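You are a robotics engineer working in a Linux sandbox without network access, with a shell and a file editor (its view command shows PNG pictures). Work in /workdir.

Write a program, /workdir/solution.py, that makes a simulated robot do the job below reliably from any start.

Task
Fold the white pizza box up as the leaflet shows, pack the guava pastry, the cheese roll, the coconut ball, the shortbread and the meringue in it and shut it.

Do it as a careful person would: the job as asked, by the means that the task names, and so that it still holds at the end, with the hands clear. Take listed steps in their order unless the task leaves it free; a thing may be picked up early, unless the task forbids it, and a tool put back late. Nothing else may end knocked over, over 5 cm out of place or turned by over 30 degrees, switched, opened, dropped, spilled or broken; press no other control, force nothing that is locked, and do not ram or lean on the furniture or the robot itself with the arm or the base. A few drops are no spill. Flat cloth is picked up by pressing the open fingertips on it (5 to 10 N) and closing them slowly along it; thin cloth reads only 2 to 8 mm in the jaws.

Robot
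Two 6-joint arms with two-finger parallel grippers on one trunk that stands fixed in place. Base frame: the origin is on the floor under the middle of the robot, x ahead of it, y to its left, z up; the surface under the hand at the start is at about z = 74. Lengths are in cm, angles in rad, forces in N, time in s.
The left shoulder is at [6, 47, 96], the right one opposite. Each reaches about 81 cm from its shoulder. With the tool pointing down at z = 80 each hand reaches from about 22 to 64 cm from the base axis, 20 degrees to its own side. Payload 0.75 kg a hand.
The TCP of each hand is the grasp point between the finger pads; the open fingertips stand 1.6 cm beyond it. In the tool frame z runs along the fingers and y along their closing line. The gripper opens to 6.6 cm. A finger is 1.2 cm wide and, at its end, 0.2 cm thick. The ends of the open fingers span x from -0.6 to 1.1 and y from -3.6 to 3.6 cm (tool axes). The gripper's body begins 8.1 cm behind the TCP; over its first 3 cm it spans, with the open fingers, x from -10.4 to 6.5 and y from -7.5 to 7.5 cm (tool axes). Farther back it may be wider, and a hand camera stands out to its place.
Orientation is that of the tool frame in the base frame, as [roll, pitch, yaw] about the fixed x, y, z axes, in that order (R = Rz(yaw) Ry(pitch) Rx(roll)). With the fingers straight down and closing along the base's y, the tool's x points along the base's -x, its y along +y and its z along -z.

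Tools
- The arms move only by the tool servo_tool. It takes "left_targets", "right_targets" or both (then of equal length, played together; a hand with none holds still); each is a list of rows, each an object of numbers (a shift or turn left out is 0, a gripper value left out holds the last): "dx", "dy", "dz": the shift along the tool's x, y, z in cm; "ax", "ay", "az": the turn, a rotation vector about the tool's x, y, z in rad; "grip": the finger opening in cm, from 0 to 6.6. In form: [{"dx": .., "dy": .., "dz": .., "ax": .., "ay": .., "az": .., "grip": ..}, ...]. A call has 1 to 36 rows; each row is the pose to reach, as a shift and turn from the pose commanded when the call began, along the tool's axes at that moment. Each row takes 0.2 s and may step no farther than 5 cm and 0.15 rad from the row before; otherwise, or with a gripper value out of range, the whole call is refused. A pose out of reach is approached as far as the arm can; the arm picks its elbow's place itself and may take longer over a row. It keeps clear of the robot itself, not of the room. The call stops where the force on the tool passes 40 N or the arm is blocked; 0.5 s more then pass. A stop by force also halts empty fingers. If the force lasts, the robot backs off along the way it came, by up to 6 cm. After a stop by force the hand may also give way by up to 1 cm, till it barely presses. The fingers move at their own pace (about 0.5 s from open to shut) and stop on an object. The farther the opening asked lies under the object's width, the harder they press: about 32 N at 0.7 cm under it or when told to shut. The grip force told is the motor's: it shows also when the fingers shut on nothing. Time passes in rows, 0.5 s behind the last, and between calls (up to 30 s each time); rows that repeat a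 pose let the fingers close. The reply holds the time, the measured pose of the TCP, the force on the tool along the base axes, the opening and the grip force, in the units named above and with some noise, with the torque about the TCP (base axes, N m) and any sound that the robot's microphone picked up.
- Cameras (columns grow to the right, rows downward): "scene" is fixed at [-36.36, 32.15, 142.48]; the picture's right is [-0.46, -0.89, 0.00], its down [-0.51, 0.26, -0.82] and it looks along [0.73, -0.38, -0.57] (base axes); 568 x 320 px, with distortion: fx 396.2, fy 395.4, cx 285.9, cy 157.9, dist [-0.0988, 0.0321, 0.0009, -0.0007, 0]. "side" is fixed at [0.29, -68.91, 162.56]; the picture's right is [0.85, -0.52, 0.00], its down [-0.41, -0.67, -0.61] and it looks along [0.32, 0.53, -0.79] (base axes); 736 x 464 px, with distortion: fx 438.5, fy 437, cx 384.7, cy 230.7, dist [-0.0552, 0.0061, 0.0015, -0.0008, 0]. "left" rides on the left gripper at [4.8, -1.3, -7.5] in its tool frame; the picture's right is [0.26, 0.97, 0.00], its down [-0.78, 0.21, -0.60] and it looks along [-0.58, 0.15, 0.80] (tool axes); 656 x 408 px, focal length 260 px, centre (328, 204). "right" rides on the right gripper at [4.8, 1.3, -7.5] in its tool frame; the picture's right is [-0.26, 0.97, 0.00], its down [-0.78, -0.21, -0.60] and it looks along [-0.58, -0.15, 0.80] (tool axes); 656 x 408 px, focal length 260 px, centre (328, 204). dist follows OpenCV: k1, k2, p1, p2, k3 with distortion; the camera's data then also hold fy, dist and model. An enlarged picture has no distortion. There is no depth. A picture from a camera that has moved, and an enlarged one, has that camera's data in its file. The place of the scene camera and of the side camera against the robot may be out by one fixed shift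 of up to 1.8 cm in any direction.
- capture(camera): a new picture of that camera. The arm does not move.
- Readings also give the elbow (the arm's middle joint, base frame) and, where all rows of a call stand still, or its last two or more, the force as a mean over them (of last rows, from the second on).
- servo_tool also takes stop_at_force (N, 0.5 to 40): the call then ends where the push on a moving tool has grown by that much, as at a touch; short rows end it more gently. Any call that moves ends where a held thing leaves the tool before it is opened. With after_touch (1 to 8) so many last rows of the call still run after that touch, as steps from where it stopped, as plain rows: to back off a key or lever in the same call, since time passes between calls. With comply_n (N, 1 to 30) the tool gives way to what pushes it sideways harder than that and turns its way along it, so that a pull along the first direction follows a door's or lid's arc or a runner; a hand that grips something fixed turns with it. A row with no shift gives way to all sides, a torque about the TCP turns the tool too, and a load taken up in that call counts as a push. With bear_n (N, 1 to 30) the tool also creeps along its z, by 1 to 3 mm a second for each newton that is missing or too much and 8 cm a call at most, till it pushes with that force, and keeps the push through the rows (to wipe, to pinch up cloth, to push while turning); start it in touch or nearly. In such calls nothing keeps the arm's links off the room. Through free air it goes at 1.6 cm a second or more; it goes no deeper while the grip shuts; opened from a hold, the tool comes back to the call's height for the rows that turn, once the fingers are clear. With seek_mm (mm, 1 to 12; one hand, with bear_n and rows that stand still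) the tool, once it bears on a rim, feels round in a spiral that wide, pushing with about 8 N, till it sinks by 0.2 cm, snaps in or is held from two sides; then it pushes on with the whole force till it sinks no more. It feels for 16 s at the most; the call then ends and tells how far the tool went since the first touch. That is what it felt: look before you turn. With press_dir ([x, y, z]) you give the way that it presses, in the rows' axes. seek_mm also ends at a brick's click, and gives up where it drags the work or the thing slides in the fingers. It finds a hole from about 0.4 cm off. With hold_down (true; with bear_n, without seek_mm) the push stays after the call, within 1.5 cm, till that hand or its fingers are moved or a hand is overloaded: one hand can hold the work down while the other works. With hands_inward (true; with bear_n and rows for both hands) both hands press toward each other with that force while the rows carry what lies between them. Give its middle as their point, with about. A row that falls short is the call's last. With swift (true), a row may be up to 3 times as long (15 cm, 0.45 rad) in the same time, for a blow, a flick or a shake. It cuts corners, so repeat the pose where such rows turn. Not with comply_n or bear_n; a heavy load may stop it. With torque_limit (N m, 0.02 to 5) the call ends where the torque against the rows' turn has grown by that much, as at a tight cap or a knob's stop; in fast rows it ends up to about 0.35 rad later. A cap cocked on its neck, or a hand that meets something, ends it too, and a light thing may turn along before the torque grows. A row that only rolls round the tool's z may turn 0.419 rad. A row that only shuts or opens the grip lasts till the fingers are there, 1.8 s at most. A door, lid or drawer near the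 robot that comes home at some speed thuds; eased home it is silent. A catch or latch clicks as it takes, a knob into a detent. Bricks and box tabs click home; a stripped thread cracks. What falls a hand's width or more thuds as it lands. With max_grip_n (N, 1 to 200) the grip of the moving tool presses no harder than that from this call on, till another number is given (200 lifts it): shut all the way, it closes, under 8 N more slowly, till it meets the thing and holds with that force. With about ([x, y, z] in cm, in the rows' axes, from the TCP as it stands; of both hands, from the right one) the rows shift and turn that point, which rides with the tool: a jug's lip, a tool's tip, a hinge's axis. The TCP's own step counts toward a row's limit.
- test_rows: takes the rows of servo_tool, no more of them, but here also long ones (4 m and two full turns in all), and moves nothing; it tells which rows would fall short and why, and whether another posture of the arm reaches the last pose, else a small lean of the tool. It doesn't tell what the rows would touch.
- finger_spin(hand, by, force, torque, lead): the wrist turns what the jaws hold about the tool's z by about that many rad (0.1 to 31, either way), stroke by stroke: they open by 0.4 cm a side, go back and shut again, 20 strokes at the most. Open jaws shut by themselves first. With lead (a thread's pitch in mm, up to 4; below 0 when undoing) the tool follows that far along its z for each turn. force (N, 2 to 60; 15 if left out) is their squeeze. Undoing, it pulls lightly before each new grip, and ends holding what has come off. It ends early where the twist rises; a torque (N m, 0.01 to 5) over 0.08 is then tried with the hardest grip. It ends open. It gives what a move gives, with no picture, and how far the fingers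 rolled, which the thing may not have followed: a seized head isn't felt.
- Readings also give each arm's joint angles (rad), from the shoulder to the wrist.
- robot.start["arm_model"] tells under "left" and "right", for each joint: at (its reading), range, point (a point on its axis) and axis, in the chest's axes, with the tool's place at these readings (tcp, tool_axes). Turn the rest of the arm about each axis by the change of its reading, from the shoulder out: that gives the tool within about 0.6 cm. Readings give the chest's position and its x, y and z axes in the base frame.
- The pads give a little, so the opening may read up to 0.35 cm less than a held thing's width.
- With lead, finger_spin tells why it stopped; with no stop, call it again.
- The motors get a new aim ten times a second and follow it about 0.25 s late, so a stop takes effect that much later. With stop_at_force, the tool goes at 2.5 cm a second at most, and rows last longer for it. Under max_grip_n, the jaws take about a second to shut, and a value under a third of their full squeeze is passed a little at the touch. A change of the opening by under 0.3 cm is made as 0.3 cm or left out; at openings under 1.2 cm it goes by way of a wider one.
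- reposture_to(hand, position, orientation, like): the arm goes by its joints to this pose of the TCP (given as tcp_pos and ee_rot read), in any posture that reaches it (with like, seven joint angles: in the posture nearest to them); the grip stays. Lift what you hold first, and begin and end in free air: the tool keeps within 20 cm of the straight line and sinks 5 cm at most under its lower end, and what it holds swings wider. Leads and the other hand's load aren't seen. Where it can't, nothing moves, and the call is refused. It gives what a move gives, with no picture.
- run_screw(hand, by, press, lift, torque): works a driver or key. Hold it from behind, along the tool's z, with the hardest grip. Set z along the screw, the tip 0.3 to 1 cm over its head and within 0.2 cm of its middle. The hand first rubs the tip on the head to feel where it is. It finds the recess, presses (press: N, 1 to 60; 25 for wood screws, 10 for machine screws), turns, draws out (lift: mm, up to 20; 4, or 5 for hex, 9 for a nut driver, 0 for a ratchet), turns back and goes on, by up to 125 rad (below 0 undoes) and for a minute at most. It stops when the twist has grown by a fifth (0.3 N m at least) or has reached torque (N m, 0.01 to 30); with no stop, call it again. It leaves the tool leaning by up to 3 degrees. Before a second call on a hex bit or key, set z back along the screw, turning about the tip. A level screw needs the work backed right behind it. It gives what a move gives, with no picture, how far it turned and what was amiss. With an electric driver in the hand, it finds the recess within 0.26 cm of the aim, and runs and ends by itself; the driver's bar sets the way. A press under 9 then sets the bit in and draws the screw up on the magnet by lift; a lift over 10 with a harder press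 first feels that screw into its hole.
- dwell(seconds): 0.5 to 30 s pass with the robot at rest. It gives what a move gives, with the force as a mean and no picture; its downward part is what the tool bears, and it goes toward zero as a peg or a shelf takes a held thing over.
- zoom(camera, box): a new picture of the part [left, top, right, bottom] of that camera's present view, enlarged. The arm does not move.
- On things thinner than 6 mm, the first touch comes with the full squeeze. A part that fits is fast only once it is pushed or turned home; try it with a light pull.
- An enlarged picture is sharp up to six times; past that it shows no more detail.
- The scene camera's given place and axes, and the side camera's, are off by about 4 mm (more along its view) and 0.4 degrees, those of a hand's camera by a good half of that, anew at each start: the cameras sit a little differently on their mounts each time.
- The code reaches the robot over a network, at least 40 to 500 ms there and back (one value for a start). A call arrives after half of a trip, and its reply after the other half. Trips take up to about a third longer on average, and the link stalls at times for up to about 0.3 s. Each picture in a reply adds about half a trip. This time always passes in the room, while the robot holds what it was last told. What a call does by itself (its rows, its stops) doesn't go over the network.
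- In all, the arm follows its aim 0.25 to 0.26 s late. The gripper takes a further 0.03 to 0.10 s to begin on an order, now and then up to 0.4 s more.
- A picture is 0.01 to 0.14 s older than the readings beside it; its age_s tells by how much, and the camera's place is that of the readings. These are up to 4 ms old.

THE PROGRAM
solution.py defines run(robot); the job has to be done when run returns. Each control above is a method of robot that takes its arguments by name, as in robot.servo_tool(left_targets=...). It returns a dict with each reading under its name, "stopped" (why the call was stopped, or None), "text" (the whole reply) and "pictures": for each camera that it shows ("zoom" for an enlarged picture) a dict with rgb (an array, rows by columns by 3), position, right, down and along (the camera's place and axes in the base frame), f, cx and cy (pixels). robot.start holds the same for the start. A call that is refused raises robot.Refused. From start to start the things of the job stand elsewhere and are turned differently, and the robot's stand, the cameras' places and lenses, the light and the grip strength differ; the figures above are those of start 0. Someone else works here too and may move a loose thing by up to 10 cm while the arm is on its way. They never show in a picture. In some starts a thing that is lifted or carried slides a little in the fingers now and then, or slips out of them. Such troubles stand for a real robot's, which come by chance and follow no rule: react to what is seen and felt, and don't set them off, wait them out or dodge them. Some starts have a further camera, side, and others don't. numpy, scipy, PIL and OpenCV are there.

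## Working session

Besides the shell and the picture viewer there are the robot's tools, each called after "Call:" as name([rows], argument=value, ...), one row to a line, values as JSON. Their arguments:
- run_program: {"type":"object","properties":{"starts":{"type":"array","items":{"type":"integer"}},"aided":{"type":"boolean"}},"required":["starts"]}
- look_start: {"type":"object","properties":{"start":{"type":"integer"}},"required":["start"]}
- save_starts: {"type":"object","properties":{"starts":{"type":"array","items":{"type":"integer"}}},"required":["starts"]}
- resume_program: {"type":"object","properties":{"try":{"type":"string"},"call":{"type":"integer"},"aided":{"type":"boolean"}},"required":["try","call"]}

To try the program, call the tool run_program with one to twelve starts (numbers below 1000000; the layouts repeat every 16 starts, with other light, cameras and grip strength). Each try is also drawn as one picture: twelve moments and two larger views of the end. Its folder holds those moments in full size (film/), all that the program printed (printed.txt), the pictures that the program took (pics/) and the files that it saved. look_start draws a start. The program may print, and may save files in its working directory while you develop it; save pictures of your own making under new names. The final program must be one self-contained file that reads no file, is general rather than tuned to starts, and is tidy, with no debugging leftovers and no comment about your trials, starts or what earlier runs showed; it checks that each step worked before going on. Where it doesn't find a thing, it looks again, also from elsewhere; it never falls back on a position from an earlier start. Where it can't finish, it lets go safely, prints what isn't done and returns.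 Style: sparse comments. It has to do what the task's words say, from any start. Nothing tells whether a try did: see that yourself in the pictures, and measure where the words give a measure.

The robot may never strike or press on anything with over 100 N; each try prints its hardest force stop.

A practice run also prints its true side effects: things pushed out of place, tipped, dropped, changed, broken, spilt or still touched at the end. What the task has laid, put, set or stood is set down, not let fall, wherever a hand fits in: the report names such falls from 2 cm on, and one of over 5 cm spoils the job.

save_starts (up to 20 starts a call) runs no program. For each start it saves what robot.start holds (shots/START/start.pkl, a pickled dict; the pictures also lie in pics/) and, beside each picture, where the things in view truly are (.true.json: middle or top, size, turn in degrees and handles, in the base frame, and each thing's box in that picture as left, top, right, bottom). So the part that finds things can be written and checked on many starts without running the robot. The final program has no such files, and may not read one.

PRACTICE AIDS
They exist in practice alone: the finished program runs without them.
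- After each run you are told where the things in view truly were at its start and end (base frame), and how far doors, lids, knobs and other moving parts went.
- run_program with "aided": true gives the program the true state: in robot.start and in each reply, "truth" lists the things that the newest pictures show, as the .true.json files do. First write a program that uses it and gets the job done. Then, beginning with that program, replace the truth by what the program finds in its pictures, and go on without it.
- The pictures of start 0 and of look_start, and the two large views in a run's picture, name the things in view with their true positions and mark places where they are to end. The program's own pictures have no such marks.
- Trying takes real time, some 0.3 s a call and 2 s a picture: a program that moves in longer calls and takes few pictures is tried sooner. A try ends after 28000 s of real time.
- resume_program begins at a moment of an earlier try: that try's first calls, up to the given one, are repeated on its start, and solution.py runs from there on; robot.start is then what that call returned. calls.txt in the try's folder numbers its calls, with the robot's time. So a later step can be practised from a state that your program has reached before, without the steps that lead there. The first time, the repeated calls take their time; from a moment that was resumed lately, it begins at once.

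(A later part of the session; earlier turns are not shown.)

```bash
cd /workdir; cat dev/dbg.py dev/tracing.py solution.py dev/sim.py; cat exp/relook.py
```

```text
from rig import *
import pickle
from PIL import Image
np.set_printoptions(precision=2,suppress=True,linewidth=200)
NAMES={'front wall':'front','wall top':'top','inner wall':'inner','back wall':'back','lid':'lid','lid flap':'flap','left side':'side+','right side':'side-','left front ear':'fear+','right front ear':'fear-','left back ear':'bear+','right back ear':'bear-','left lid wing':'wing+','right lid wing':'wing-'}
def tbox(truth):
    for t in truth:
        if t['name']=='white pizza box': return np.array([*t['centre'][:2],np.radians((t['yaw']%360)-180)]),t['centre'][2],t['tilt']
    return None
def tfolds(truth): return {NAMES[t['name'][16:]]:t['now'] for t in truth if 'now' in t and t['name'][16:] in NAMES}
def draw(view,pose,folds={},k=1):
    im=cv2.resize(view.rgb,None,fx=k,fy=k,interpolation=cv2.INTER_CUBIC)
    idx,loc,uv,n,kind=visible_edges(view,pose,folds)
    for p,c in zip(uv,kind): cv2.circle(im,(int((p[0]+.5)*k*8-4),int((p[1]+.5)*k*8-4)),6,[(255,0,0),(0,0,255),(255,0,255)][c],-1,cv2.LINE_AA,3)
    return im
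LOG=None
def log(*a):
    global LOG
    LOG=LOG or open('log.txt','w')
    print(*a,file=LOG,flush=True)
def state(g,tag='',side='right'):
    tr=g.reply.get('truth',[]); b=tbox(tr); B=g.box(); a=g.arms[side]
    log(f'{tag:10s} t={g.reply["clock"]:.0f} tip',apply(inv(B),a.pose()[:3,3]),'err',B[:3,:3].T@g.error(side)[:3],'F',B[:3,:3].T@a.force,'w',a.opening,g.reply[side+'_grip_force'],
        'box',b and (b[0][:2],round(np.degrees(b[0][2])),b[1],b[2]),{k:v for k,v in tfolds(tr).items() if abs(v)>0.5},[l for l in g.reply['text'].split('\n') if 'sound' in l or 'heard' in l or 'click' in l] or '')
def snap(g,cam,at,half=16,name=None):
    v=View(g.robot.start['pictures'][cam]) if not hasattr(g,'cams') else g.cams[cam]
    p=apply(g.box(),at); u=v.project(v.pose,p); r=v.K[0,0]*half/np.linalg.norm(p-v.pose[:3,3]); ry=r*v.h/v.w
    return g.robot.zoom(camera=cam,box=[int(max(0,u[0]-r)),int(max(0,u[1]-ry)),int(min(v.w,u[0]+r)),int(min(v.h,u[1]+ry))])
def hand(g,p,yaw=0,tilt=(0,0,0)):
    return g.box()@frame(rv(np.radians(tilt))@rv([0,0,np.radians(yaw)])@DOWN,p)
def calibrate(g,truth):
    g.x[BOX]=tbox(truth)[0]
    for k,(p,yaw,tilt) in enumerate((([0,-4,18],0,(0,0,0)),([-2,-12,12],90,(0,0,0)),([-6,0,8],90,(10,25,0)),([4,8,9],-90,(-15,-15,0)),([-4,-4,8],0,(0,0,0)))):
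        g.travel('right',hand(g,p,yaw,tilt),6.6)
        v=g.picture('right')
        if k==0: log('mount',g.fit_mount('right',v),g.x[6:9])
        ok=g.look('right',v); f=g.seen[1]
        log(ok,f['count'],round(f['share'],2),round(f['surprise'],1),'dq',np.degrees(g.x[:6]),g.x[6:9],g.x[14:15],g.x[BOX],'qerr',np.degrees(g.arms['right'].q-g.arms['right'].aim),g.arms['right'].way,g.error('right')[:3])

class Counted:
    def __init__(s,robot,n=0): s._r=robot; s.n=n; s.start=robot.start; s.Refused=robot.Refused
    def __getattr__(s,k):
        f=getattr(s._r,k)
        def call(**kw):
            s.n+=1
            return f(**kw)
        return call
def ckpt(g,name):
    d={k:v for k,v in g.__dict__.items() if k not in('robot','seen')}
    d.setdefault('cams',{c:View(p) for c,p in g.robot.start['pictures'].items() if c in CAM})
    pickle.dump((g.robot.n,d),open(f'ck_{name}.pkl','wb')); log('CKPT',name,'call',g.robot.n)
def restore(robot,run,name,cls=None):
    import glob
    n,d=pickle.load(open(glob.glob(f'/workdir/runs/{run}*/ck_{name}.pkl')[0],'rb'))
    cls=cls or Rig; g=cls.__new__(cls); g.__dict__.update(d); g.robot=Counted(robot,n); g.store(g.x,g.P); return g
def state(g,tag='',side='right'):
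    tr=g.reply.get('truth',[]); b=tbox(tr); B=g.box(); a=g.arms[side]; T=inv(B)@a.pose()
    known={'clock','chest position','chest axes'}
    extra=[l for l in g.reply['text'].split('\n') if not l.startswith(('left_','right_','clock','chest','right joints','left joints'))]
    log(f'{tag:9s} #{getattr(g.robot,"n",0)} tips',apply(T,[0,a.opening/2,0]),apply(T,[0,-a.opening/2,0]),'err',(B[:3,:3].T@g.error(side)[:3]).round(1),'F',(B[:3,:3].T@a.force).round(0),'w',a.opening,g.reply[side+'_grip_force'],
        'box',b and (*b[0][:2].tolist(),round(np.degrees(b[0][2])),b[1],b[2]),{k:round(v,1) for k,v in tfolds(tr).items() if abs(v)>0.25},extra or '')
def state(g,tag='',side='right'):
    tr=g.reply.get('truth',[]); b=tbox(tr); B=g.box(); a=g.arms[side]; T=inv(B)@a.pose()
    extra=[l[:70] for l in g.reply['text'].split('\n') if not l.startswith(('left_','right_','clock','chest','right joints','left joints','stops so far'))]
    log(f'{tag:9s} #{getattr(g.robot,"n",0)} t{g.reply["clock"]:.0f} tips',apply(T,[0.,a.opening/2,0]),apply(T,[0.,-a.opening/2,0]),'err',(B[:3,:3].T@g.error(side)[:3]).round(1),'F',(B[:3,:3].T@a.force).round(0),'w',a.opening,g.reply[side+'_grip_force'],
        'box',b and (*b[0][:2].tolist(),round(np.degrees(b[0][2])),b[1],b[2]),{k:round(v,1) for k,v in tfolds(tr).items() if abs(v)>0.25},extra or '')
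def pinch(g,c,u,a,w,back=0.5,z=0.28,grip=None,yaw=None,roll=0):
    """inner tip 'back' behind crease point c, outward direction u, tilt a"""
    u=np.array([*u,0.]); R=rv(np.cross(u,UP)*np.radians(a))
    p=np.array([*c,z])-back*u+R@u*w/2
    yaw=(0 if abs(u[1])>0.5 else 90) if yaw is None else yaw
    return g.box()@frame(R@rv(u*np.radians(roll))@rv([0,0,np.radians(yaw)])@DOWN,p),w if grip is None else grip
def sync(g):
    b=tbox(g.reply.get('truth',[]))
    if b: g.x[BOX][:2]=b[0][:2]+g.off if hasattr(g,'off') else b[0][:2]
    if b and abs(g.x[BOX][2]-b[0][2])>0.01: g.x[BOX][2]=b[0][2]
def fold(g,n): return tfolds(g.reply.get('truth',[])).get(n,np.nan)
_state=state
def state(g,tag='',side='right'):
    _state(g,tag,side); save(g)
def save(g):
    if not hasattr(g,'cams'): g.cams={c:View(p) for c,p in g.robot.start['pictures'].items() if c in CAM}
    for v in g.cams.values(): v.rgb=None
    d={k:v for k,v in g.__dict__.items() if k not in('robot','seen','trace','reply')}
    pickle.dump((g.robot.n,d),open(f'ck_{g.robot.n}.pkl','wb'))
_restore=restore
def restore(robot,run,name,cls=None):
    g=_restore(robot,run,name,cls); g.reply=robot.start; return g
def corner(L,th):
    t=np.radians(th); return np.array([L*np.cos(t)+0.14*np.sin(t),0.14+L*np.sin(t)-0.14*np.cos(t)])
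def stuck(L,d,th0,phi0,th):
    I=np.array([-d,0.28]); p=np.radians(phi0); s=(corner(L,th0)-I)@[-np.sin(p),np.cos(p)]
    v=corner(L,th)-I; phi=np.arctan2(v[1],v[0])-np.arcsin(s/np.linalg.norm(v))
    return np.degrees(phi),np.sqrt(v@v-s*s)-0.094*max(s,0)
SPOT={'side+':((11.15,0),(1,0),4.8),'side-':((-11.15,0),(-1,0),4.8),'wing+':((10.65,-25),(1,0),4.05),'wing-':((-10.65,-25),(-1,0),4.05),'flap':((0,-32.78),(0,-1),4.12),'inner':((0,15.14),(0,1),4.58)}
def restore(robot,run,name,cls=None):
    g=_restore(robot,run,name,cls); g.reply=robot.start
    for a in g.arms.values():
        if not hasattr(a,'push'): a.push=np.zeros(6); a.led=np.zeros(6)
    return g
DATA=[]
def rec(g,side='right'):
    a=g.arms[side]
    DATA.append((a.aim+a.led+a.bias+a.band*a.way,a.q,a.force,np.array(g.reply[side+'_ft_torque']),a.chain(a.q)[1],a.way.copy(),a.push,g.reply['stopped']))
    pickle.dump(DATA,open('data.pkl','wb'))

def _state(g,tag='',side='right'):
    tr=g.reply.get('truth',[]); b=tbox(tr); B=g.box(); a=g.arms[side]; T=inv(B)@a.pose()
    extra=[l[:110] for l in g.reply['text'].split('\n') if l and not l.startswith(('left_','right_','clock','chest','right joints','left joints','stops so far'))]
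    f=lambda v,n=1:'('+' '.join(f'{x:.{n}f}' for x in v)+')'
    log(f'{tag:9s} #{getattr(g.robot,"n",0)} t{g.reply["clock"]:.0f} {side[0]}',f(apply(T,[0.,a.opening/2,0])),f(apply(T,[0.,-a.opening/2,0])),'e'+f(B[:3,:3].T@g.error(side)[:3]),'F'+f(B[:3,:3].T@a.force,0),f'w{a.opening:.2f}/{g.reply[side+"_grip_force"]:.0f}',
        'box'+f([*b[0][:2],np.degrees(b[0][2]),b[1]-74.1,b[2]]) if b else '',' '.join(f'{k}={v:.0f}' for k,v in tfolds(tr).items() if abs(v)>2),*extra)
class Timeout(BaseException): pass
class Counted:
    def __init__(s,robot,n=0,limit=3600): s._r=robot; s.n=n; s.start=robot.start; s.Refused=robot.Refused; s.until=time.time()+limit
    def __getattr__(s,k):
        f=getattr(s._r,k)
        def call(**kw):
            if time.time()>s.until: raise Timeout()
            s.n+=1
            return f(**kw)
        return call

def shrink(x,P=None):
    k=np.r_[0:30,42:59] if len(x)==59 else np.arange(len(x))
    return x[k],None if P is None else P[np.ix_(k,k)]
def restore(robot,run,name,cls=None):
    import glob
    n,d=pickle.load(open(glob.glob(f'/workdir/runs/{run}*/ck_{name}.pkl')[0],'rb'))
    g=cls.__new__(cls); cls.__init__(g,robot); g.__dict__.update(d); g.robot=Counted(robot,n); g.store(*shrink(g.x,g.P)); g.reply=robot.start; return g
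from dbg import *
import dbg
def traced(cls):
    class T(cls):
        def note(s,tag,side='right'): dbg._state(s,tag,side); s.keep()
        def note_seen(s,side,seen):
            T={t['name']:t for t in s.reply.get('truth',[])}; b=tbox(s.reply.get('truth',[])); o=s.x[BOX][:2]-b[0][:2] if b else getattr(s,'o',np.zeros(2)); s.o=o
            log(f'   spot {side[0]} #{s.robot.n}',' | '.join(f'{n[:3]}{"*"*(n in s.packed)} ({p[0]:.1f} {p[1]:.1f} {np.degrees(p[2]):.0f}) m{p[3]:.2f}'+(' e(%.1f %.1f)'%tuple(p[:2]-o-T[n]['centre'][:2]) if n in T else '') for n,p in seen.items()))
        def keep(s):
            if isinstance(s.robot,Counted):
                d={k:v for k,v in s.__dict__.items() if k not in('robot','seen','reply','shots')}
                pickle.dump((s.robot.n,d),open(f'ck_{s.robot.n}.pkl','wb'))
        def best_fit(s,views,guesses,*a,**k):
            view=views[-1]; side=view.side; x0=s.x.copy(); P0=s.P.copy(); ok=super().best_fit(views,guesses,*a,**k); f=s.seen[1]; tr=s.reply.get('truth',[]); b=tbox(tr); tf=tfolds(tr)
            if f:
                fo=dict(zip(FOLDS,f['x'][FOLD])); e=f['x'][BOX]-b[0] if b else np.zeros(3)
                log(f'   {"ok" if ok else "NO"} {side[0]} #{s.robot.n} n{f["count"]} s{f["share"]:.2f} u{f["surprise"]:.0f} at({f["x"][BOX][0]:.1f} {f["x"][BOX][1]:.1f} {np.degrees(f["x"][BOX][2]):.1f}) off({e[0]:.1f} {e[1]:.1f} {np.degrees(e[2]):.1f})',' '.join(f'{k}={v:.0f}'+(f'!{tf[k]:.0f}' if k in tf and abs(tf[k]-v)>3 else '') for k,v in fo.items() if abs(v-x0[FOLD][FOLDS.index(k)])>1.5 or f['before'][FOLD,FOLD][FOLDS.index(k)].max()>20 or abs(tf.get(k,v)-v)>3))
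            else: log('   NO fit')
            pickle.dump(dict(side=side,rgb=cv2.imencode('.jpg',view.rgb,[cv2.IMWRITE_JPEG_QUALITY,97])[1],K=view.K,x=x0,P=P0,q=view.q,w=s.arms[side].opening,truth=tr,guesses=guesses[:40],fixed=set(s.fixed),load=s.load,more=[(cv2.imencode('.jpg',v.rgb,[cv2.IMWRITE_JPEG_QUALITY,97])[1],v.q) for v in views[:-1]],args=(a,k)),open(f'look_{s.robot.n}.pkl','wb'))
            return ok
    return T
def guard(f):
    import traceback; t=time.time(); log('begin',time.strftime('%T'))
    try: f()
    except (Exception,Timeout): log(traceback.format_exc()[-900:])
    log('end',time.strftime('%T'),round(time.time()-t),'cpu',round(time.process_time()))
import sys; sys.path[:0]=['/workdir/dev','/workdir/exp']
from tracing import *
from job import *
def run(robot):
    g=traced(Job)(Counted(robot))
    guard(lambda: log('LEFT',g.work()))
"""Local stand-in built from my own measurements; for designing motions only."""
import mujoco, pickle, copy
from arm import *
from util import truth as layout_truth
def fmt(v): return ' '.join(f'{x:.6g}' for x in np.ravel(v))
def quat(R): q=Rot.from_matrix(R).as_quat(); return fmt(np.r_[q[3],q[:3]])
FING=[(x,y,z) for z,xs,ys in((1.6,(-.21,.8),(0,.2)),(-3.4,(-1.96,1.79),(.47,2.4)),(-5,(-2.4,2.1),(.62,3.0)),(-8,(-2.4,2.0),(.9,3.0))) for x in xs for y in ys]
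class Refused(Exception): pass
class Sim:
    Refused=Refused
    def __init__(s,start=11,box=(39.5,-35,0),rest={},k=.8,mu=.62,mut=.45,muc=.45,kear=None,klid=None,extra='',soft=.5,peaks={},strength={'inner':1.1},lock=(),load=0):
        st=pickle.load(open(f'/workdir/shots/{start}/start.pkl','rb')); s.start=st
        s.arms={a:Arm(a,st) for a in('left','right')}
        meshes=''.join(f'<mesh name="{n}" vertex="{fmt([[x/100,y/100,z/100] for x,y in v[3] for z in(-.14,.14)])}"/>' for n,v in PANELS.items())
        meshes+=''.join(f'<mesh name="f{g}" vertex="{fmt(np.array(FING)*[1,g,1]/100)}"/>' for g in(1,-1))
        s.k={}
        PARTS={'base':[[(-11.15,-9.65),(11.15,-9.65),(11.15,8.75),(-11.15,8.75)]]+[[(a,c),(b,c),(b,d),(a,d)] for a,b,c,d in((-11.15,11.15,9.2,9.65),(-4.34,4.34,8.75,9.2),(7.96,11.15,8.75,9.2),(-11.15,-7.96,8.75,9.2))],
               'inner':[PANELS['inner'][3]]+[[(g*4.4,19.6),(g*7.9,19.6),(g*7.75,20.02),(g*4.55,20.02)] for g in(1,-1)]}
        for n,ps in PARTS.items(): meshes+=''.join(f'<mesh name="{n}{i}" vertex="{fmt([[x/100,y/100,z/100] for x,y in p for z in(-.14,.14)])}"/>' for i,p in enumerate(ps))
        def geoms(n): return ''.join(f'<geom name="{m if i else n}" type="mesh" mesh="{m}" density="1800" friction="{muc}" contype="1" conaffinity="3"/>' for i,m in enumerate([f'{n}{i}' for i in range(len(PARTS[n]))] if n in PARTS else [n]))
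        def panel(n):
            par,pt,way,poly=PANELS[n]; j='<freejoint name="box"/>'
            if par:
                a=np.array(poly); on=a[abs((a-pt)@way)<.12]; ln=np.ptp(on@[way[1],-way[0]])
                s.k[n]=kk=(kear if kear and 'ear' in n else klid if klid and n in('back','lid') else k*ln/18.8*strength.get(n,1))*0.573
                j=f'<joint name="{n}" pos="{fmt([pt[0]/100,pt[1]/100,0])}" axis="{way[1]} {-way[0]} 0" stiffness="{kk}" damping="{kk*.012}" armature="4e-4" range="-.7 2.7" frictionloss="{5 if n in lock else kk*.026}" solreffriction="0.003 1" solimpfriction=".999 .999 .001"/>'
            pos=f'pos="{box[0]/100} {box[1]/100} 0.7414" quat="{quat(rv([0,0,np.radians(box[2])]))}"' if not par else ''
            return f'<body name="{n}" {pos}>{j}{geoms(n)}'+(f'<geom type="sphere" size=".001" mass="{load*9.81}" contype="0" conaffinity="0"/>' if load and not par else '')+''.join(panel(c) for c in PANELS if PANELS[c][0]==n)+'</body>'
        def armxml(a):
            A=s.arms[a]; x=''
            for i in range(6):
                K=STIFFNESS[i]/100; J=[.3,.8,.6,.1,.3,.02][i]
                x+=f'<body gravcomp="1"><inertial pos="{fmt(A.point[i]/100)}" mass=".05" diaginertia="1e-4 1e-4 1e-4"/><joint name="{a}{i}" pos="{fmt(A.point[i]/100)}" axis="{fmt(A.axis[i])}" ref="{A.at[i]}" armature="{J}" damping="{2*np.sqrt(K*J)*1.2}" frictionloss="{K*A.band[i]*.8}" solreffriction="0.004 1" solimpfriction=".99 .99 .001"/>'
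            c=f'contype="2" conaffinity="7" priority="1" friction="{mu}"'
            x+=f'<body name="{a}hand" gravcomp="1" pos="{fmt(A.home[:3,3]/100)}" quat="{quat(A.home[:3,:3])}"><geom name="{a}palm" type="box" size=".035 .075 .015" pos="-0.005 0 -.096" mass=".3" {c}/><geom name="{a}cam" type="box" size=".014 .014 .014" pos=".051 {.013 if a=="right" else -.013} -.085" mass=".01" {c}/><geom name="{a}dcam" type="box" size=".033 .024 .024" pos="-.072 0 -.122" mass=".01" {c}/><geom name="{a}back" type="box" size=".035 .035 .06" pos="0 0 -.17" mass=".01" {c}/>'
            for g in(1,-1): x+=f'<body name="{a}f{g}" gravcomp="1"><joint name="{a}f{g}" type="slide" axis="0 {g} 0" armature=".5" damping="80" frictionloss=".5"/><geom name="{a}f{g}" type="mesh" mesh="f{g}" mass=".05" {c}/></body>'
            return x+'</body>'*7
        xml=f'''<mujoco><compiler angle="radian"/><option timestep="0.001" gravity="0 0 -1" integrator="implicitfast" cone="elliptic" impratio="10"><flag multiccd="enable"/></option>
<default><geom solref="0.004 1" solimp=".95 .99 .001"/></default><asset>{meshes}</asset><worldbody><geom name="table" type="plane" size="2 2 .1" pos="0 0 .74" priority="2" friction="{mut}" contype="4" conaffinity="3"/>
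<geom name="platform" type="box" size=".15 .7 .04" pos="0.01 0 .87" contype="4" conaffinity="3"/>{extra}{panel('base')}{armxml('left')}{armxml('right')}</worldbody>
<contact>{''.join(f'<exclude body1="{a}f1" body2="{a}f-1"/>' for a in s.arms)}</contact><equality>{''.join(f'<joint joint1="{a}f1" joint2="{a}f-1" solref="0.003 1" solimp=".99 .99 .001"/>' for a in s.arms)}</equality></mujoco>'''
        s.m=m=mujoco.MjModel.from_xml_string(xml); s.d=d=mujoco.MjData(m)
        s.names=[n for n in PANELS if n!='base']; s.qa=np.array([m.joint(n).qposadr[0] for n in s.names])
        s.ji=np.array([m.joint(n).id for n in s.names]); s.k0=m.jnt_stiffness[s.ji].copy(); s.soft=soft; s.hook=None
        s.peak=np.array([np.radians((peaks.get(n) or (rest[n]+7.5)/.57) if rest.get(n) else 16.5) for n in s.names])
        d.qpos[s.qa]=[np.radians(rest.get(n,0)) for n in s.names]
        s.J={a:(np.array([m.joint(f'{a}{i}').qposadr[0] for i in range(6)]),np.array([m.joint(f'{a}{i}').dofadr[0] for i in range(6)])) for a in s.arms}
        s.G={a:(np.array([m.joint(f'{a}f{g}').qposadr[0] for g in(1,-1)]),np.array([m.joint(f'{a}f{g}').dofadr[0] for g in(1,-1)])) for a in s.arms}
        s.cmd={}; s.grip={}; s.gcur={}; s.gmax={}; s.gf={}; s.tau={}; s.T={}
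        for a,A in s.arms.items():
            d.qpos[s.J[a][0]]=A.q; d.qpos[s.G[a][0]]=.033; s.cmd[a]=A.q.copy(); s.grip[a]=s.gcur[a]=6.6; s.gmax[a]=32; s.T[a]=A.chain(A.q)[0]
        s.n=0; s.frames=[]; s.touch={}; s.locked=False; s.step(100)
    def put(s,a,q):
        s.d.qpos[s.J[a][0]]=q; s.cmd[a]=q.copy(); s.T[a]=s.arms[a].chain(q)[0]
    def step(s,n,to={}):
        m,d=s.m,s.d; q0={a:s.cmd[a].copy() for a in to}
        for i in range(n//2):
            for a in s.arms:
                if a in to: s.cmd[a]=q0[a]+(to[a]-q0[a])*(2*i+2)/n
                s.tau[a]=d.qfrc_applied[s.J[a][1]]=STIFFNESS/100*(s.cmd[a]-d.qpos[s.J[a][0]])
                s.gcur[a]+=min(.026,max(-.026 if s.gmax[a]>=8 else -.004,s.grip[a]-s.gcur[a]))
                s.gf[a]=f=min(32,max(-s.gmax[a],46*(s.gcur[a]-200*d.qpos[s.G[a][0][0]]))); d.qfrc_applied[s.G[a][1]]=f
            if i%5==0:
                s.peak=np.maximum(s.peak,d.qpos[s.qa])
                m.qpos_spring[s.qa]=r=.53*(s.peak-np.radians(16.5)); m.jnt_stiffness[s.ji]=s.k0*np.radians(16.5)/(s.peak-r)
            mujoco.mj_step(m,d,2)
            if s.hook and i%50==49: s.hook(s)
        for c in s.contacts():
            if any(k in c[0]+c[1] for k in('palm','cam','tback','platform')) or('left' in c[0]+c[1] and 'right' in c[0]+c[1]): s.touch[c[:2]]=max(s.touch.get(c[:2],0),c[2])
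        s.frames.append((d.time,d.qpos.copy()))
    def contacts(s,least=.3):
        out={}; f=np.zeros(6)
        for i in range(s.d.ncon):
            c=s.d.contact[i]; mujoco.mj_contactForce(s.m,s.d,i,f); k=(s.m.geom(c.geom1).name,s.m.geom(c.geom2).name); out[k]=out.get(k,0)+f[0]
        return [(*k,round(v,1)) for k,v in out.items() if v>least]
    def forces(s,geom):
        B=s.boxframe(); f=np.zeros(6); out={}
        for i in range(s.d.ncon):
            c=s.d.contact[i]; n=(s.m.geom(c.geom1).name,s.m.geom(c.geom2).name)
            if geom in n:
                mujoco.mj_contactForce(s.m,s.d,i,f); w=B[:3,:3].T@(c.frame.reshape(3,3).T@f[:3])*(1 if n[0]==geom else -1); o=n[1] if n[0]==geom else n[0]
                if f[0]>.05: e=out.setdefault(o,[np.zeros(3),np.zeros(3),0,np.zeros(3)]); e[0]+=w; e[1]+=apply(inv(B),c.pos*100)*f[0]; e[2]+=f[0]; e[3]+=B[:3,:3].T@c.frame[:3]*(1 if n[0]==geom else -1)*f[0]
        return {o:(e[0],e[1]/e[2],e[3]/e[2]) for o,e in out.items()}
    def folds(s): return dict(zip(s.names,np.degrees(s.d.qpos[s.qa])))
    def boxframe(s):
        b=s.d.body('base'); return frame(b.xmat.reshape(3,3).copy(),b.xpos*100)@frame(p=[0,0,-.14])
    def wrench(s,a):
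        J=s.arms[a].chain(s.d.qpos[s.J[a][0]])[1]*np.array([.01]*3+[1]*3)[:,None]; return -np.linalg.solve(J.T,s.tau[a])
    def reply(s,stopped=None):
        r={'stopped':stopped,'text':stopped or '','clock':s.d.time,'pictures':{}}
        for a,A in s.arms.items():
            q=s.d.qpos[s.J[a][0]]; T=A.chain(q)[0]; w=s.wrench(a)
            r.update({a+'_tcp_pos':T[:3,3],a+'_ee_rot':Rot.from_matrix(T[:3,:3]).as_euler('xyz'),a+'_joint angles':np.insert(q,2,0),a+'_wrist_force':w[:3],a+'_ft_torque':w[3:],a+'_opening':round(200*s.d.qpos[s.G[a][0][0]],2),a+'_grip_force':round(max(0,-s.gf[a]),1)})
        f=s.folds()
        if not s.locked and f['top']>80 and f['top']+f['inner']>176 and f['front']>85: s.locked=True; r['text']+='\nheard: click'
        B=s.boxframe(); r['truth']=[{'name':'white pizza box','centre':np.round(B[:3,3]+[0,0,.14],1).tolist(),'yaw':np.degrees(np.arctan2(B[1,0],B[0,0]))+180,'tilt':round(np.degrees(np.arccos(min(1,B[2,2]))))}]
        from dbg import NAMES
        f=s.folds(); r['truth']+=[{'name':'white pizza box '+k,'now':float(f[v])} for k,v in NAMES.items()]
        return r
    def dwell(s,seconds): s.step(int(seconds*1000)); return s.reply()
    def servo_tool(s,left_targets=None,right_targets=None,max_grip_n=None,**kw):
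        s.n+=1; rows={a:r for a,r in(('left',left_targets),('right',right_targets)) if r}; T0={a:s.T[a] for a in rows}
        for a in rows:
            if max_grip_n: s.gmax[a]=min(32,max_grip_n)
            P=[frame()]+[frame(rv([r['ax'],r['ay'],r['az']]),[r['dx'],r['dy'],r['dz']]) for r in rows[a]]
            for p,q in zip(P,P[1:]):
                e=gap(p,q)
                if np.linalg.norm(e[:3])>5 or np.linalg.norm(e[3:])>.15 or len(P)>37: raise Refused(str(e))
        for k in range(len(next(iter(rows.values())))):
            to={}
            for a in rows:
                r=rows[a][k]; s.T[a]=T0[a]@frame(rv([r['ax'],r['ay'],r['az']]),[r['dx'],r['dy'],r['dz']]); to[a]=s.arms[a].invert(s.T[a],s.cmd[a])[0]; s.grip[a]=r['grip']
            s.step(200,to)
            for a in rows:
                J=s.arms[a].chain(s.d.qpos[s.J[a][0]])[1]*np.array([.01]*3+[1]*3)[:,None]
                if np.linalg.norm(np.linalg.solve(J.T,s.tau[a]-(s.m.dof_damping*s.d.qvel)[s.J[a][1]])[:3])>45:
                    for b in rows: s.put(b,s.d.qpos[s.J[b][0]].copy())
                    s.step(400); return s.reply('force limit')
        s.step(400); return s.reply()
    def film(s,times,views=((0,0),),name='/workdir/v.png',centre=(0,8,5),scale=11,size=260,cols=6):
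        d=mujoco.MjData(s.m); tiles=[]; ts=np.array([f[0] for f in s.frames]); B0=None
        for t in times:
            d.qpos[:]=s.frames[abs(ts-t).argmin()][1]; mujoco.mj_kinematics(s.m,d); b=d.body('base')
            if B0 is None: B0=frame(rv([0,0,np.arctan2(b.xmat[3],b.xmat[0])]),[*(b.xpos[:2]*100),74])
            for az,el in views:
                im=np.full((size,size,3),255,np.uint8); R=rv([0,0,np.radians(az)])@rv([0,np.radians(el),0]); ex,ey=R[:,1]*-1,-R[:,2]
                px=lambda P:(np.c_[(P-centre)@ex,(P-centre)@ey]*scale*8+size*4).astype(np.int32)
                if el==0: cv2.line(im,(0,int(size/2+centre[2]*scale)),(size,int(size/2+centre[2]*scale)),(0,160,160))
                def body(n,P,col):
                    b=d.body(n); cv2.polylines(im,[cv2.convexHull(px(apply(inv(B0)@frame(b.xmat.reshape(3,3),b.xpos*100),P)))],True,col,1,cv2.LINE_AA,3)
                for n,v in PANELS.items(): body(n,[[x,y,z] for x,y in v[3] for z in(-.14,.14)],(200,120,0) if 'ear' in n else (170,170,170) if 'side' in n else (0,150,0) if 'wing' in n else (0,0,0))
                for a,col in(('right',(220,0,0)),('left',(0,0,220))):
                    for g in(1,-1): body(f'{a}f{g}',np.array(FING)*[1,g,1],col)
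                    body(a+'hand',[[x,y,z] for x in(-4,3) for y in(-7.5,7.5) for z in(-11.1,-8.1)],col); body(a+'hand',[[x,y,z] for x in(-10.4,-4) for y in(-2.4,2.4) for z in(-14.6,-9.8)],col)
                cv2.putText(im,f'{t:.1f}',(3,12),0,.4,(0,0,0)); im[-1]=im[:,-1]=0; tiles.append(im)
        while len(tiles)%cols: tiles.append(tiles[0]*0+255)
        cv2.imwrite(name,np.vstack([np.hstack(tiles[i:i+cols]) for i in range(0,len(tiles),cols)])[...,::-1])
def local(cls,**kw):
    import dbg
    dbg.LOG=__import__('sys').stdout; dbg.save=lambda g:None
    s=Sim(**kw); s.start=dict(s.start,**s.reply()); g=cls(s)
    from rig import BOX,FOLD,FOLDS
    def look(*a,**k):
        B=s.boxframe(); g.x[BOX]=[B[0,3],B[1,3],np.arctan2(B[1,0],B[0,0])]; f=s.folds(); g.x[FOLD]=[f[n] for n in FOLDS]; g.seen=(None,None); return True
    g.look=g.see=look; look(); g.room=np.full((170,320),50.); g.table_edge=15.; g.robot=s; return s,g
import sys; sys.path[:0]=['/workdir/dev']
import dbg,util,time,pickle,glob,re
from tracing import *
from job import *
dbg.LOG=sys.stdout
class R:
    def __init__(s,st): s.start=st; s.n=0
CK={}
def load(run,n,cls=Job):
    L=pickle.load(open(f'/workdir/runs/{run}/look_{n}.pkl','rb'))
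    g=cls.__new__(cls); g.__dict__.update(pickle.load(open(sorted(glob.glob(f'/workdir/runs/{run}/ck_*.pkl'))[0],'rb'))[1]); g.robot=R(None); g.robot.n=n; L['x'],L['P']=shrink(L['x'],L['P']); L['guesses']=[shrink(*k) for k in L['guesses']]; g.store(L['x'],L['P']); a=g.arms[L['side']]; a.q=L['q']; a.opening=L['w']; g.reply={'truth':L['truth']}
    g.fixed=set(L['fixed']); g.load=L['load']
    K=L['K']; v=View(dict(rgb=cv2.imdecode(L['rgb'],1),f=K[0,0],cx=K[0,2]+.5,cy=K[1,2]+.5,right=[1,0,0],down=[0,1,0],along=[0,0,1],position=[0,0,0]))
    return g,g.label(L['side'],v),L
def tile(ims,c=2,k=1.1):
    ims=[cv2.resize(i,(int(656*k),int(408*k)),interpolation=cv2.INTER_AREA) for i in ims]
    while len(ims)%c: ims.append(ims[0]*0)
    cv2.imwrite('/workdir/v.png',np.vstack([np.hstack(ims[i:i+c]) for i in range(0,len(ims),c)])[...,::-1])
if __name__=='__main__':
    import os; os.chdir('/tmp'); ims=[]
    for a in sys.argv[1:]:
        run,n=a.split('@'); g,v,L=load(run if '_' in run else '051_start'+run,int(n),traced(Job)); t=time.time()
        g.best_fit(L['side'],v,L['guesses']); print(round(time.time()-t,1),g.seen[1]['missing'])
        ims+=[v.rgb,draw(v,g.seen[1]['pose'],g.seen[1]['folds'],2)]
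    tile(ims)
```

```bash
cd /workdir; cat exp/ev7.py; echo ------; cat exp/ev3.py; echo -----; cat exp/t14.py; echo ----; cat exp/t16.py; echo; echo ----; cat exp/t12.py; cat lg.py rl.py ed.py
```

```text
# oblique + lookout pairs with the box unmoved
import sys; sys.path[:0]=['/workdir/dev','/workdir/exp']
sys.argv=sys.argv[:1]
from ev3 import *
def one(p):
    d,e=p; g,v,L=load(d['run'],d['n']); g,v2,L=load(e['run'],e['n']); rs=np.random.RandomState(d['n'])
    g.fixed={'back','lid','flap','wing+','wing-'}
    for n in FOLDS: g.expect(n,d['full'][n]+rs.randn()*3*(n not in g.fixed),.5 if n in g.fixed else 4)
    guesses=[{'front':f,'top':t,'inner':i} for f in(5,22,38,54,68) for t,i in((50,0),(72,0),(72,22),(72,45),(50,60))]
    off=OFF[d['run']]; g.x[BOX]=d['box'][0]+off+rs.randn(3)*[.5,.5,.02]; g.P[BOX,:]=g.P[:,BOX]=0; g.loosen(1.3,.04)
    t=time.time(); ok=g.best_fit([v,v2],g.rivals(guesses),['front','top']); f=g.seen[1]
    return f'{d["run"][-2:]}@{d["n"]}+{e["n"]} '+('ok' if ok else 'NO')+f' s{f["share"]:.2f} t{time.time()-t:.0f} '+' '.join(f'{f["folds"][n]:.0f}!{d["full"][n]:.0f}' for n in ('front','top','inner'))
Q=[d for d in D if d['side']=='right' and abs(abs(d['yaw'])-90)<12 and d['tip'][2]>17 and d['n']>100 and d['lean']<5 and d['box'] and d['box'][2]<3 and d['full']['front']<80 and 'front' in d['truth'] and abs(d['tip'][1]-1)<3]
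PAIRS=[]
for d in Q:
    E=[e for e in D if e['run']==d['run'] and 0<e['n']-d['n']<30 and e['side']=='right' and abs(e['yaw'])<12 and e['tip'][2]<12 and e['box'] and abs(e['box'][0]-d['box'][0]).max()<.01 and abs(e['full']['front']-d['full']['front'])<1]
    if E: PAIRS.append((d,E[0]))
if __name__=='__main__':
    from multiprocessing import Pool
    print(' | '.join(Pool(2).map(one,PAIRS,1)))
------
# all looks after a stroke: full-range guesses for the tested fold, other folds from the truth plus noise
import sys; sys.path[:0]=['/workdir/dev','/workdir/exp']
from relook import *
cv2.setNumThreads(1)
D=pickle.load(open('/workdir/exp/ds2.pkl','rb'))
def tested(d,L):
    v=np.ptp([x[FOLD] for x,P in L['guesses']],axis=0)+[L['guesses'][0][1][FOLD,FOLD][i,i]>30 for i in range(14)]
    return [n for n,k in zip(FOLDS,v) if k>0]
def one(d):
    g,v,L=load(d['run'],d['n']); names=tested(d,L); rs=np.random.RandomState(d['n'])
    if not names or d['box'] is None or d['box'][2]>3: return None
    name='front' if 'front' in names else 'top' if 'top' in names else names[0]
    if ONLY and name.strip('+-') not in ONLY: return None
    for n in FOLDS:
        a=d['full'][n]
        if abs(a)>3 or n not in g.fixed: g.expect(n,a+rs.randn()*2*(n not in g.fixed),.5 if n in g.fixed else 2.5)
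    guesses=[{name:a} for a in range(0,95,13)]; T=[name]
    if name=='top': guesses=[{'top':t,'inner':i} for a in range(0,95,13) for t,i in((a,0),(0,a))]; T=['top']
    if name=='front': guesses=[{'front':a,'top':d['full']['top']+k} for a in range(0,70,11) for k in(5,-5)]
    if 'ear' in name: guesses=[{name:a} for a in range(0,95,18)]
    # the place before the stroke is not kept; use the truth with the run's usual offset, plus noise
    off=OFF[d['run']]; g.x[BOX]=d['box'][0]+off+rs.randn(3)*[.5,.5,.02]; g.P[BOX,:]=g.P[:,BOX]=0; g.loosen(1.3,.04)
    t=time.time(); ok=g.best_fit([v],g.rivals(guesses),T); f=g.seen[1]
    if not f: return (d['run'][-2:],d['n'],name,False,0,0,99,99,0,'')
    err=max(abs(f['folds'][n]-d['full'][n]) for n in ([name]+['inner']*(name=='top')+['top']*(name=='front')))
    return (d['run'][-2:],d['n'],name,ok,f['share'],f['count'],err,np.linalg.norm((f['x'][BOX]-d['box'][0]-off)[:2]),time.time()-t,' '.join(f'{n}={f["folds"][n]:.0f}!{d["full"][n]:.0f}' for n in FOLDS if abs(f['folds'][n]-d['full'][n])>6 or n==name))
OFF={}
for run in {d['run'] for d in D}:
    o=[[float(x) for x in m] for m in re.findall(r'ok r .* off\((\S+) (\S+) (\S+)\)',open(f'/workdir/runs/{run}/log.txt').read())]; OFF[run]=np.median(o,0)*[1,1,np.pi/180]
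ONLY=sys.argv[1].split(',') if len(sys.argv)>1 and sys.argv[1] else None
if __name__=='__main__':
    from multiprocessing import Pool
    R=[r for r in Pool(2).map(one,[d for d in D if d['fresh'] and d['after'] in('tilt','sweep','flatten','ear')],4) if r]
    for k in sorted({r[2].strip('+-') for r in R}):
        Q=[r for r in R if r[2].strip('+-')==k]; print(k,len(Q),'ok',sum(r[3] for r in Q),'ok&wrong',sum(r[3] and r[6]>7 for r in Q),'err50/90',np.percentile([r[6] for r in Q],[50,90]).round(1),'share5/50',np.percentile([r[4] for r in Q],[5,50]).round(2),'t',round(np.mean([r[8] for r in Q]),2))
    for r in R:
        if not r[3] or r[6]>7 or r[7]>.6: print(f'{r[0]}@{r[1]}','ok' if r[3] else 'NO',f's{r[4]:.2f} n{r[5]} pos{r[7]:.1f}',r[9])
-----
import sys; sys.path[:0]=['/workdir/dev']
import dbg,sim,time
from tracing import *
from roll import *
from multiprocessing import Pool
def make(mu=.45,side=(84,82),top=70,inner=0,front=36,ears=68,err=(0,0,0),cls=Roller,box=(35,-21,0),strength={'inner':1.1},muf=.62,**kw):
    s,g=sim.local(cls,muc=mu,mu=muf,box=box,rest={'side+':side[0],'side-':side[1],'fear+':ears,'fear-':ears,'bear+':62,'bear-':62,'front':front,'top':top,'inner':inner},
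        peaks={'side+':160,'side-':160,**({'top':150} if top>60 else {}),**({'inner':150} if inner>60 else {})},strength=strength,**kw)
    see=g.see
    def look(*a,**k): see(); g.x[BOX]+=np.array(err)*[1,1,np.pi/180]; return True
    g.see=g.glance=look; g.shot=lambda side:None; g.search=lambda *a,**k:True; g.best_fit=lambda *a:True; g.learn_left=lambda:g.park('left')
    g.park('left'); g.stand_over('right',lambda:g.lookout('front'),height=11); s.T0=s.d.time
    return s,g
def job(a):
    s,g=make(**a); out=[]
    def note(tag,side='right'):
        f=s.folds(); b=s.boxframe()
        if not any(k in tag for k in('near','tilted','dither','left off')): out.append(f'{tag[:3]+tag[-2:]*tag[-1].isdigit()}:{f["front"]:.0f}/{f["top"]:.0f}/{f["inner"]:.0f}'+(f'/e{max(f["fear+"],f["fear-"]):.0f}' if max(f["fear+"],f["fear-"])>104 else ''))
        s.turn=max(getattr(s,'turn',0),abs(np.degrees(np.arctan2(b[1,0],b[0,0]))))
    g.note=note
    try: g.roll_once()
    except Exception as e: out.append(repr(e))
    return f'{list(a.values())} clicks {g.clicks} turn {s.turn:.0f} {s.touch or ""} '+' '.join(out)
if __name__=='__main__':
    if len(sys.argv)>2:
        s,g=make(cls=traced(Roller),**eval(f'dict({sys.argv[1]})')); exec(sys.argv[2])
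    else:
        for r in Pool(2).imap(job,eval(sys.argv[1])): print(r,flush=True)
----
import sys; sys.path[:0]=['/workdir/dev']
import dbg,sim,time
from tracing import *
from job import *
def make(cls,box=(39,-27,5),mu=.45,muf=.62,**kw):
    s,g=sim.local(cls,muc=mu,mu=muf,box=box,**kw)
    see=g.see
    def look(*a,**k): return see()
    g.see=g.glance=look; g.shot=lambda side:None; g.search=lambda *a,**k:True; g.best_fit=lambda *a:True
    g.survey=lambda:None; g.pack=lambda:None; g.keep=lambda:None
    return s,g
s,g=make(traced(Job),**eval(f'dict({sys.argv[1]})'))
guard(lambda: log('LEFT',g.work(),s.touch))

----
import sys; sys.path[:0]=['/workdir/dev']
import dbg,sim,time
from tracing import *
from lid import *
def make(muc=.45,box=(37,-16,0),wing=78,flap=66,bear=63,back=0,lid=0,peaks={},**kw):
    s,g=sim.local(traced(Shutter),muc=muc,box=box,rest={'side+':89,'side-':89,'fear+':90,'fear-':90,'bear+':bear,'bear-':bear,'top':88,'inner':92,'front':90,'wing+':wing,'wing-':wing,'flap':flap,'back':back,'lid':lid},
        peaks={'side+':147,'side-':147,'top':147,'inner':147,'fear+':128,'fear-':128,**peaks},lock=('front','top','inner'),**kw)
    g.shot=lambda side:None; g.search=lambda *a:True; g.best_fit=lambda *a:True
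    dbg.tfolds0=dbg.tfolds; dbg.tfolds=lambda t:{k:v for k,v in dbg.tfolds0(t).items() if k not in('front','top','inner','fear+','fear-')}
    return s,g
if __name__=='__main__':
    s,g=make(**eval(f'dict({sys.argv[1]})'))
    g.park('left'); exec(sys.argv[2]); print(s.touch,s.d.time)
import sys,re
run,a,b=sys.argv[1],int(sys.argv[2]),int(sys.argv[3]); keep=sys.argv[4].split(',') if len(sys.argv)>4 else None; skip=sys.argv[5].split(',') if len(sys.argv)>5 else []
n=0
for l in open(f'/workdir/runs/{run}/log.txt'):
    m=re.search(r'#(\d+)',l); n=int(m.group(1)) if m else n
    if not a<=n<=b or any(l.strip().startswith(k) for k in skip): continue
    l=l.rstrip()
    if keep: l=re.sub(r' ([a-z]+)([+-]?)=[-0-9!]+',lambda m:m.group(0) if m.group(1) in keep else '',l)
    l=re.sub(r' t\d+ ',' ',l); l=re.sub(r'\) \([^)]*\) e',') e',l) if re.search(r'w-?0\.0',l) else l
    l=l.replace('-0.0','0').replace(' 0.0 0.0)',')').replace(' 0.1 0.0)',')').replace('0.0','0'); l=re.sub(r' +',' ',l)
    print(l[:230])
import sys,re
# compact roll timeline: tag:front/top/inner
for run in sys.argv[1:]:
    run,*rng=run.split('@'); a,b=map(int,rng[0].split('-')) if rng else (0,9999)
    out=[]; on=False; bel={'front':0,'top':0,'inner':0}; last=None; tr={}
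    for l in open(f'/workdir/runs/{run if "_" in run else "051_start"+run}/log.txt'):
        if l.startswith('DONE folding the ears') or rng: on=True
        if l.startswith('DONE rolling'): out.append('DONE'); break
        m=re.search(r'#(\d+)',l)
        if not on or not m or not a<=int(m.group(1))<=b: continue
        kv=dict(re.findall(r' ([a-z]+[+-]?)=([-0-9!]+)',l))
        if l.startswith('   ok'):
            for k in bel: bel[k]=kv[k].split('!')[0] if k in kv else bel[k]
            continue
        if l.startswith(' '): continue
        tag=l.split('#')[0].strip().replace(' ','')
        if tag.startswith(('close','dither','learn','eased','carried')) and 'click' not in l: continue
        if tag.startswith(('raised','tilt','sweep','flat')): out.append(('\n  ' if tag=='raised' else '')+f'#{m.group(1)}[{"/".join(map(str,bel.values()))}]')
        s=f"{kv.get('front',0)}/{kv.get('top',0)}/{kv.get('inner',0)}"
        if tag.startswith('squeezed') and last==(s,): continue
        last=(s,); w=re.search(r' w([-0-9.]+)/',l).group(1)
        e=max(int(kv.get('fear+',0)),int(kv.get('fear-',0)))
        out.append(f'{tag[:2]+re.sub("[^0-9]","",tag[4:]) if not tag.startswith("sweep") else "sw"}:{s}'+(f'e{e}' if e>104 else '')+(f'w{float(w):.1f}' if tag.startswith('sq') else '')+('CLICK' if 'click' in l and 'heard' in l else ''))
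    o=[]
    for i,t in enumerate(out):
        if t.startswith('sq:') and all(u.startswith('sq:') for u in out[i-1:i+2]) and i%6: continue
        if t.startswith('sq') and not t.startswith('sq:') and out[i-1].startswith('sq') and not out[i-1].startswith('sq:') and 'CL' not in t: continue
        o.append(t)
    print(run,' '.join(o))
def sub(f,a,b,n=1):
    s=open('/workdir/dev/'+f).read(); assert s.count(a)>=1,(f,a); assert n is None or s.count(a)==n,(f,a,s.count(a)); open('/workdir/dev/'+f,'w').write(s.replace(a,b))
```

```bash
cd /workdir; python3 rl.py 36 46 41@230-384 35@229-311 | cut -c1-700
```

```text
36 DO:0/0/0 #93[0/0/0] ti:0/40/15 up:0/16/0 #98[0/3/18] ti:0/62/13 up:0/28/0 #103[0/26/4] ti:0/102/11 up:0/52/0 #107[0/4/52] sw:0/123/8 up:0/64/0 #111[0/61/5] fl43:0/132/8 up:0/69/0 #119[0/65/5] ti:50/90/0 up:18/69/0 #125[25/58/5] ti:48/70/0 up:23/69/0 #131[29/58/5] ti:55/69/0 up:26/69/0 DO:26/69/0 
  #186[35/67/5] ra:76/61/0 po85:86/78/3e113 po120:81/90/19 po120:81/88/24 po120:84/88/27 re:85/89/29 po140:88/98/46 cl:88/97/55 sq:89/96/63w2.6 sq:90/86/76w2.5 sq:90/72/108w1.0 sq7:90/70/108w1.1 to0:91/69/109 sq200:90/76/105w0.8 ea:90/89/90CLICK fr:89/89/90 DONE
46 DO:0/0/0 #86[0/0/0] ti:0/40/15 up:0/16/0 #91[0/14/3] ti:0/61/13 up:0/28/0 #96[0/26/3] ti:0/98/11 up:0/49/0 #100[0/46/3] sw:0/131/9 up:0/66/0 #104[0/63/5] fl45:0/151/9 up:0/76/0 #112[0/73/5] ti:48/91/0 up:18/77/0 DO:18/77/0 
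  #162[19/70/5] ra:70/68/0 po85:78/85/3e108 po120:73/94/12 po120:72/95/12 po120:72/95/12 po120:71/95/12 po120:68/96/11 po120:67/98/10 fr:39/73/0 sp:39/73/0 
  #217[41/68/-3] ra:87/58/0 po85:92/72/5e114 po120:88/98/20 re:88/98/20 po140:88/98/34 cl:88/97/40 sq:88/97/40w4.3 sq:89/96/41w4.3 sq:91/73/68w4.0 sq:91/41/108w3.3 sq:90/30/121w2.8 fr:53/49/64 sp:53/49/64 
  #260[49/67/54] ra:88/53/58 po85:88/53/58 po120:88/54/81 re:87/58/77 po140:88/58/88 cl:88/64/91 sq:89/72/95w2.1 sq:90/70/110w0.9 sq200:90/73/108w0.8 ea:90/80/100CLICK fr:90/80/99 DONE
41 sq:42/76/0w2.3 sq:47/76/0w2.2 sq:34/76/0w2.2 fr:30/76/0 sp:30/76/0 
  #266[52/44/20] ra:76/64/0 po85:86/75/0e114 po120:85/96/4e112 po120:82/93/14 po120:83/93/14 po120:81/93/14 po120:79/93/14 po120:79/84/5 fr:48/75/0 sp:48/75/0 
  #332[44/73/35] ra:94/55/0e112 po85:94/64/2e117 po120:94/70/6e123 po120:92/79/4e123 po120:92/78/5e122 po120:86/95/10 po120:90/98/39 re:87/93/22 po140:87/94/29 cl:88/94/34 sq:89/97/62w2.6 sq:90/70/110w1.0 sq200:90/71/109w0.8 ea:90/82/98CLICK fr:90/82/98 DONE
35 sp:44/70/18 
  #239[44/70/17] ra:87/53/17e105 po85:92/57/22e113 po120:88/96/31 re:87/96/25 po140:88/97/38 cl:88/96/41 sq:88/96/41w4.2 sq:90/90/47w4.2 sq:91/48/98w3.5 sq:91/31/120w3.0 sq:90/27/126w2.7 fr:54/44/68 sp:54/44/68 
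  #282[55/38/76] ra:86/47/61 po85:85/47/61 po120:87/48/82 re:87/52/79 po140:88/56/90 cl:88/62/94 sq:90/70/105w2.0 sq:90/70/110w0.9 sq200:90/72/108w0.9 to0:91/89/90CLICK sq200:90/91/90w0.8 fr:90/91/89 DONE
```

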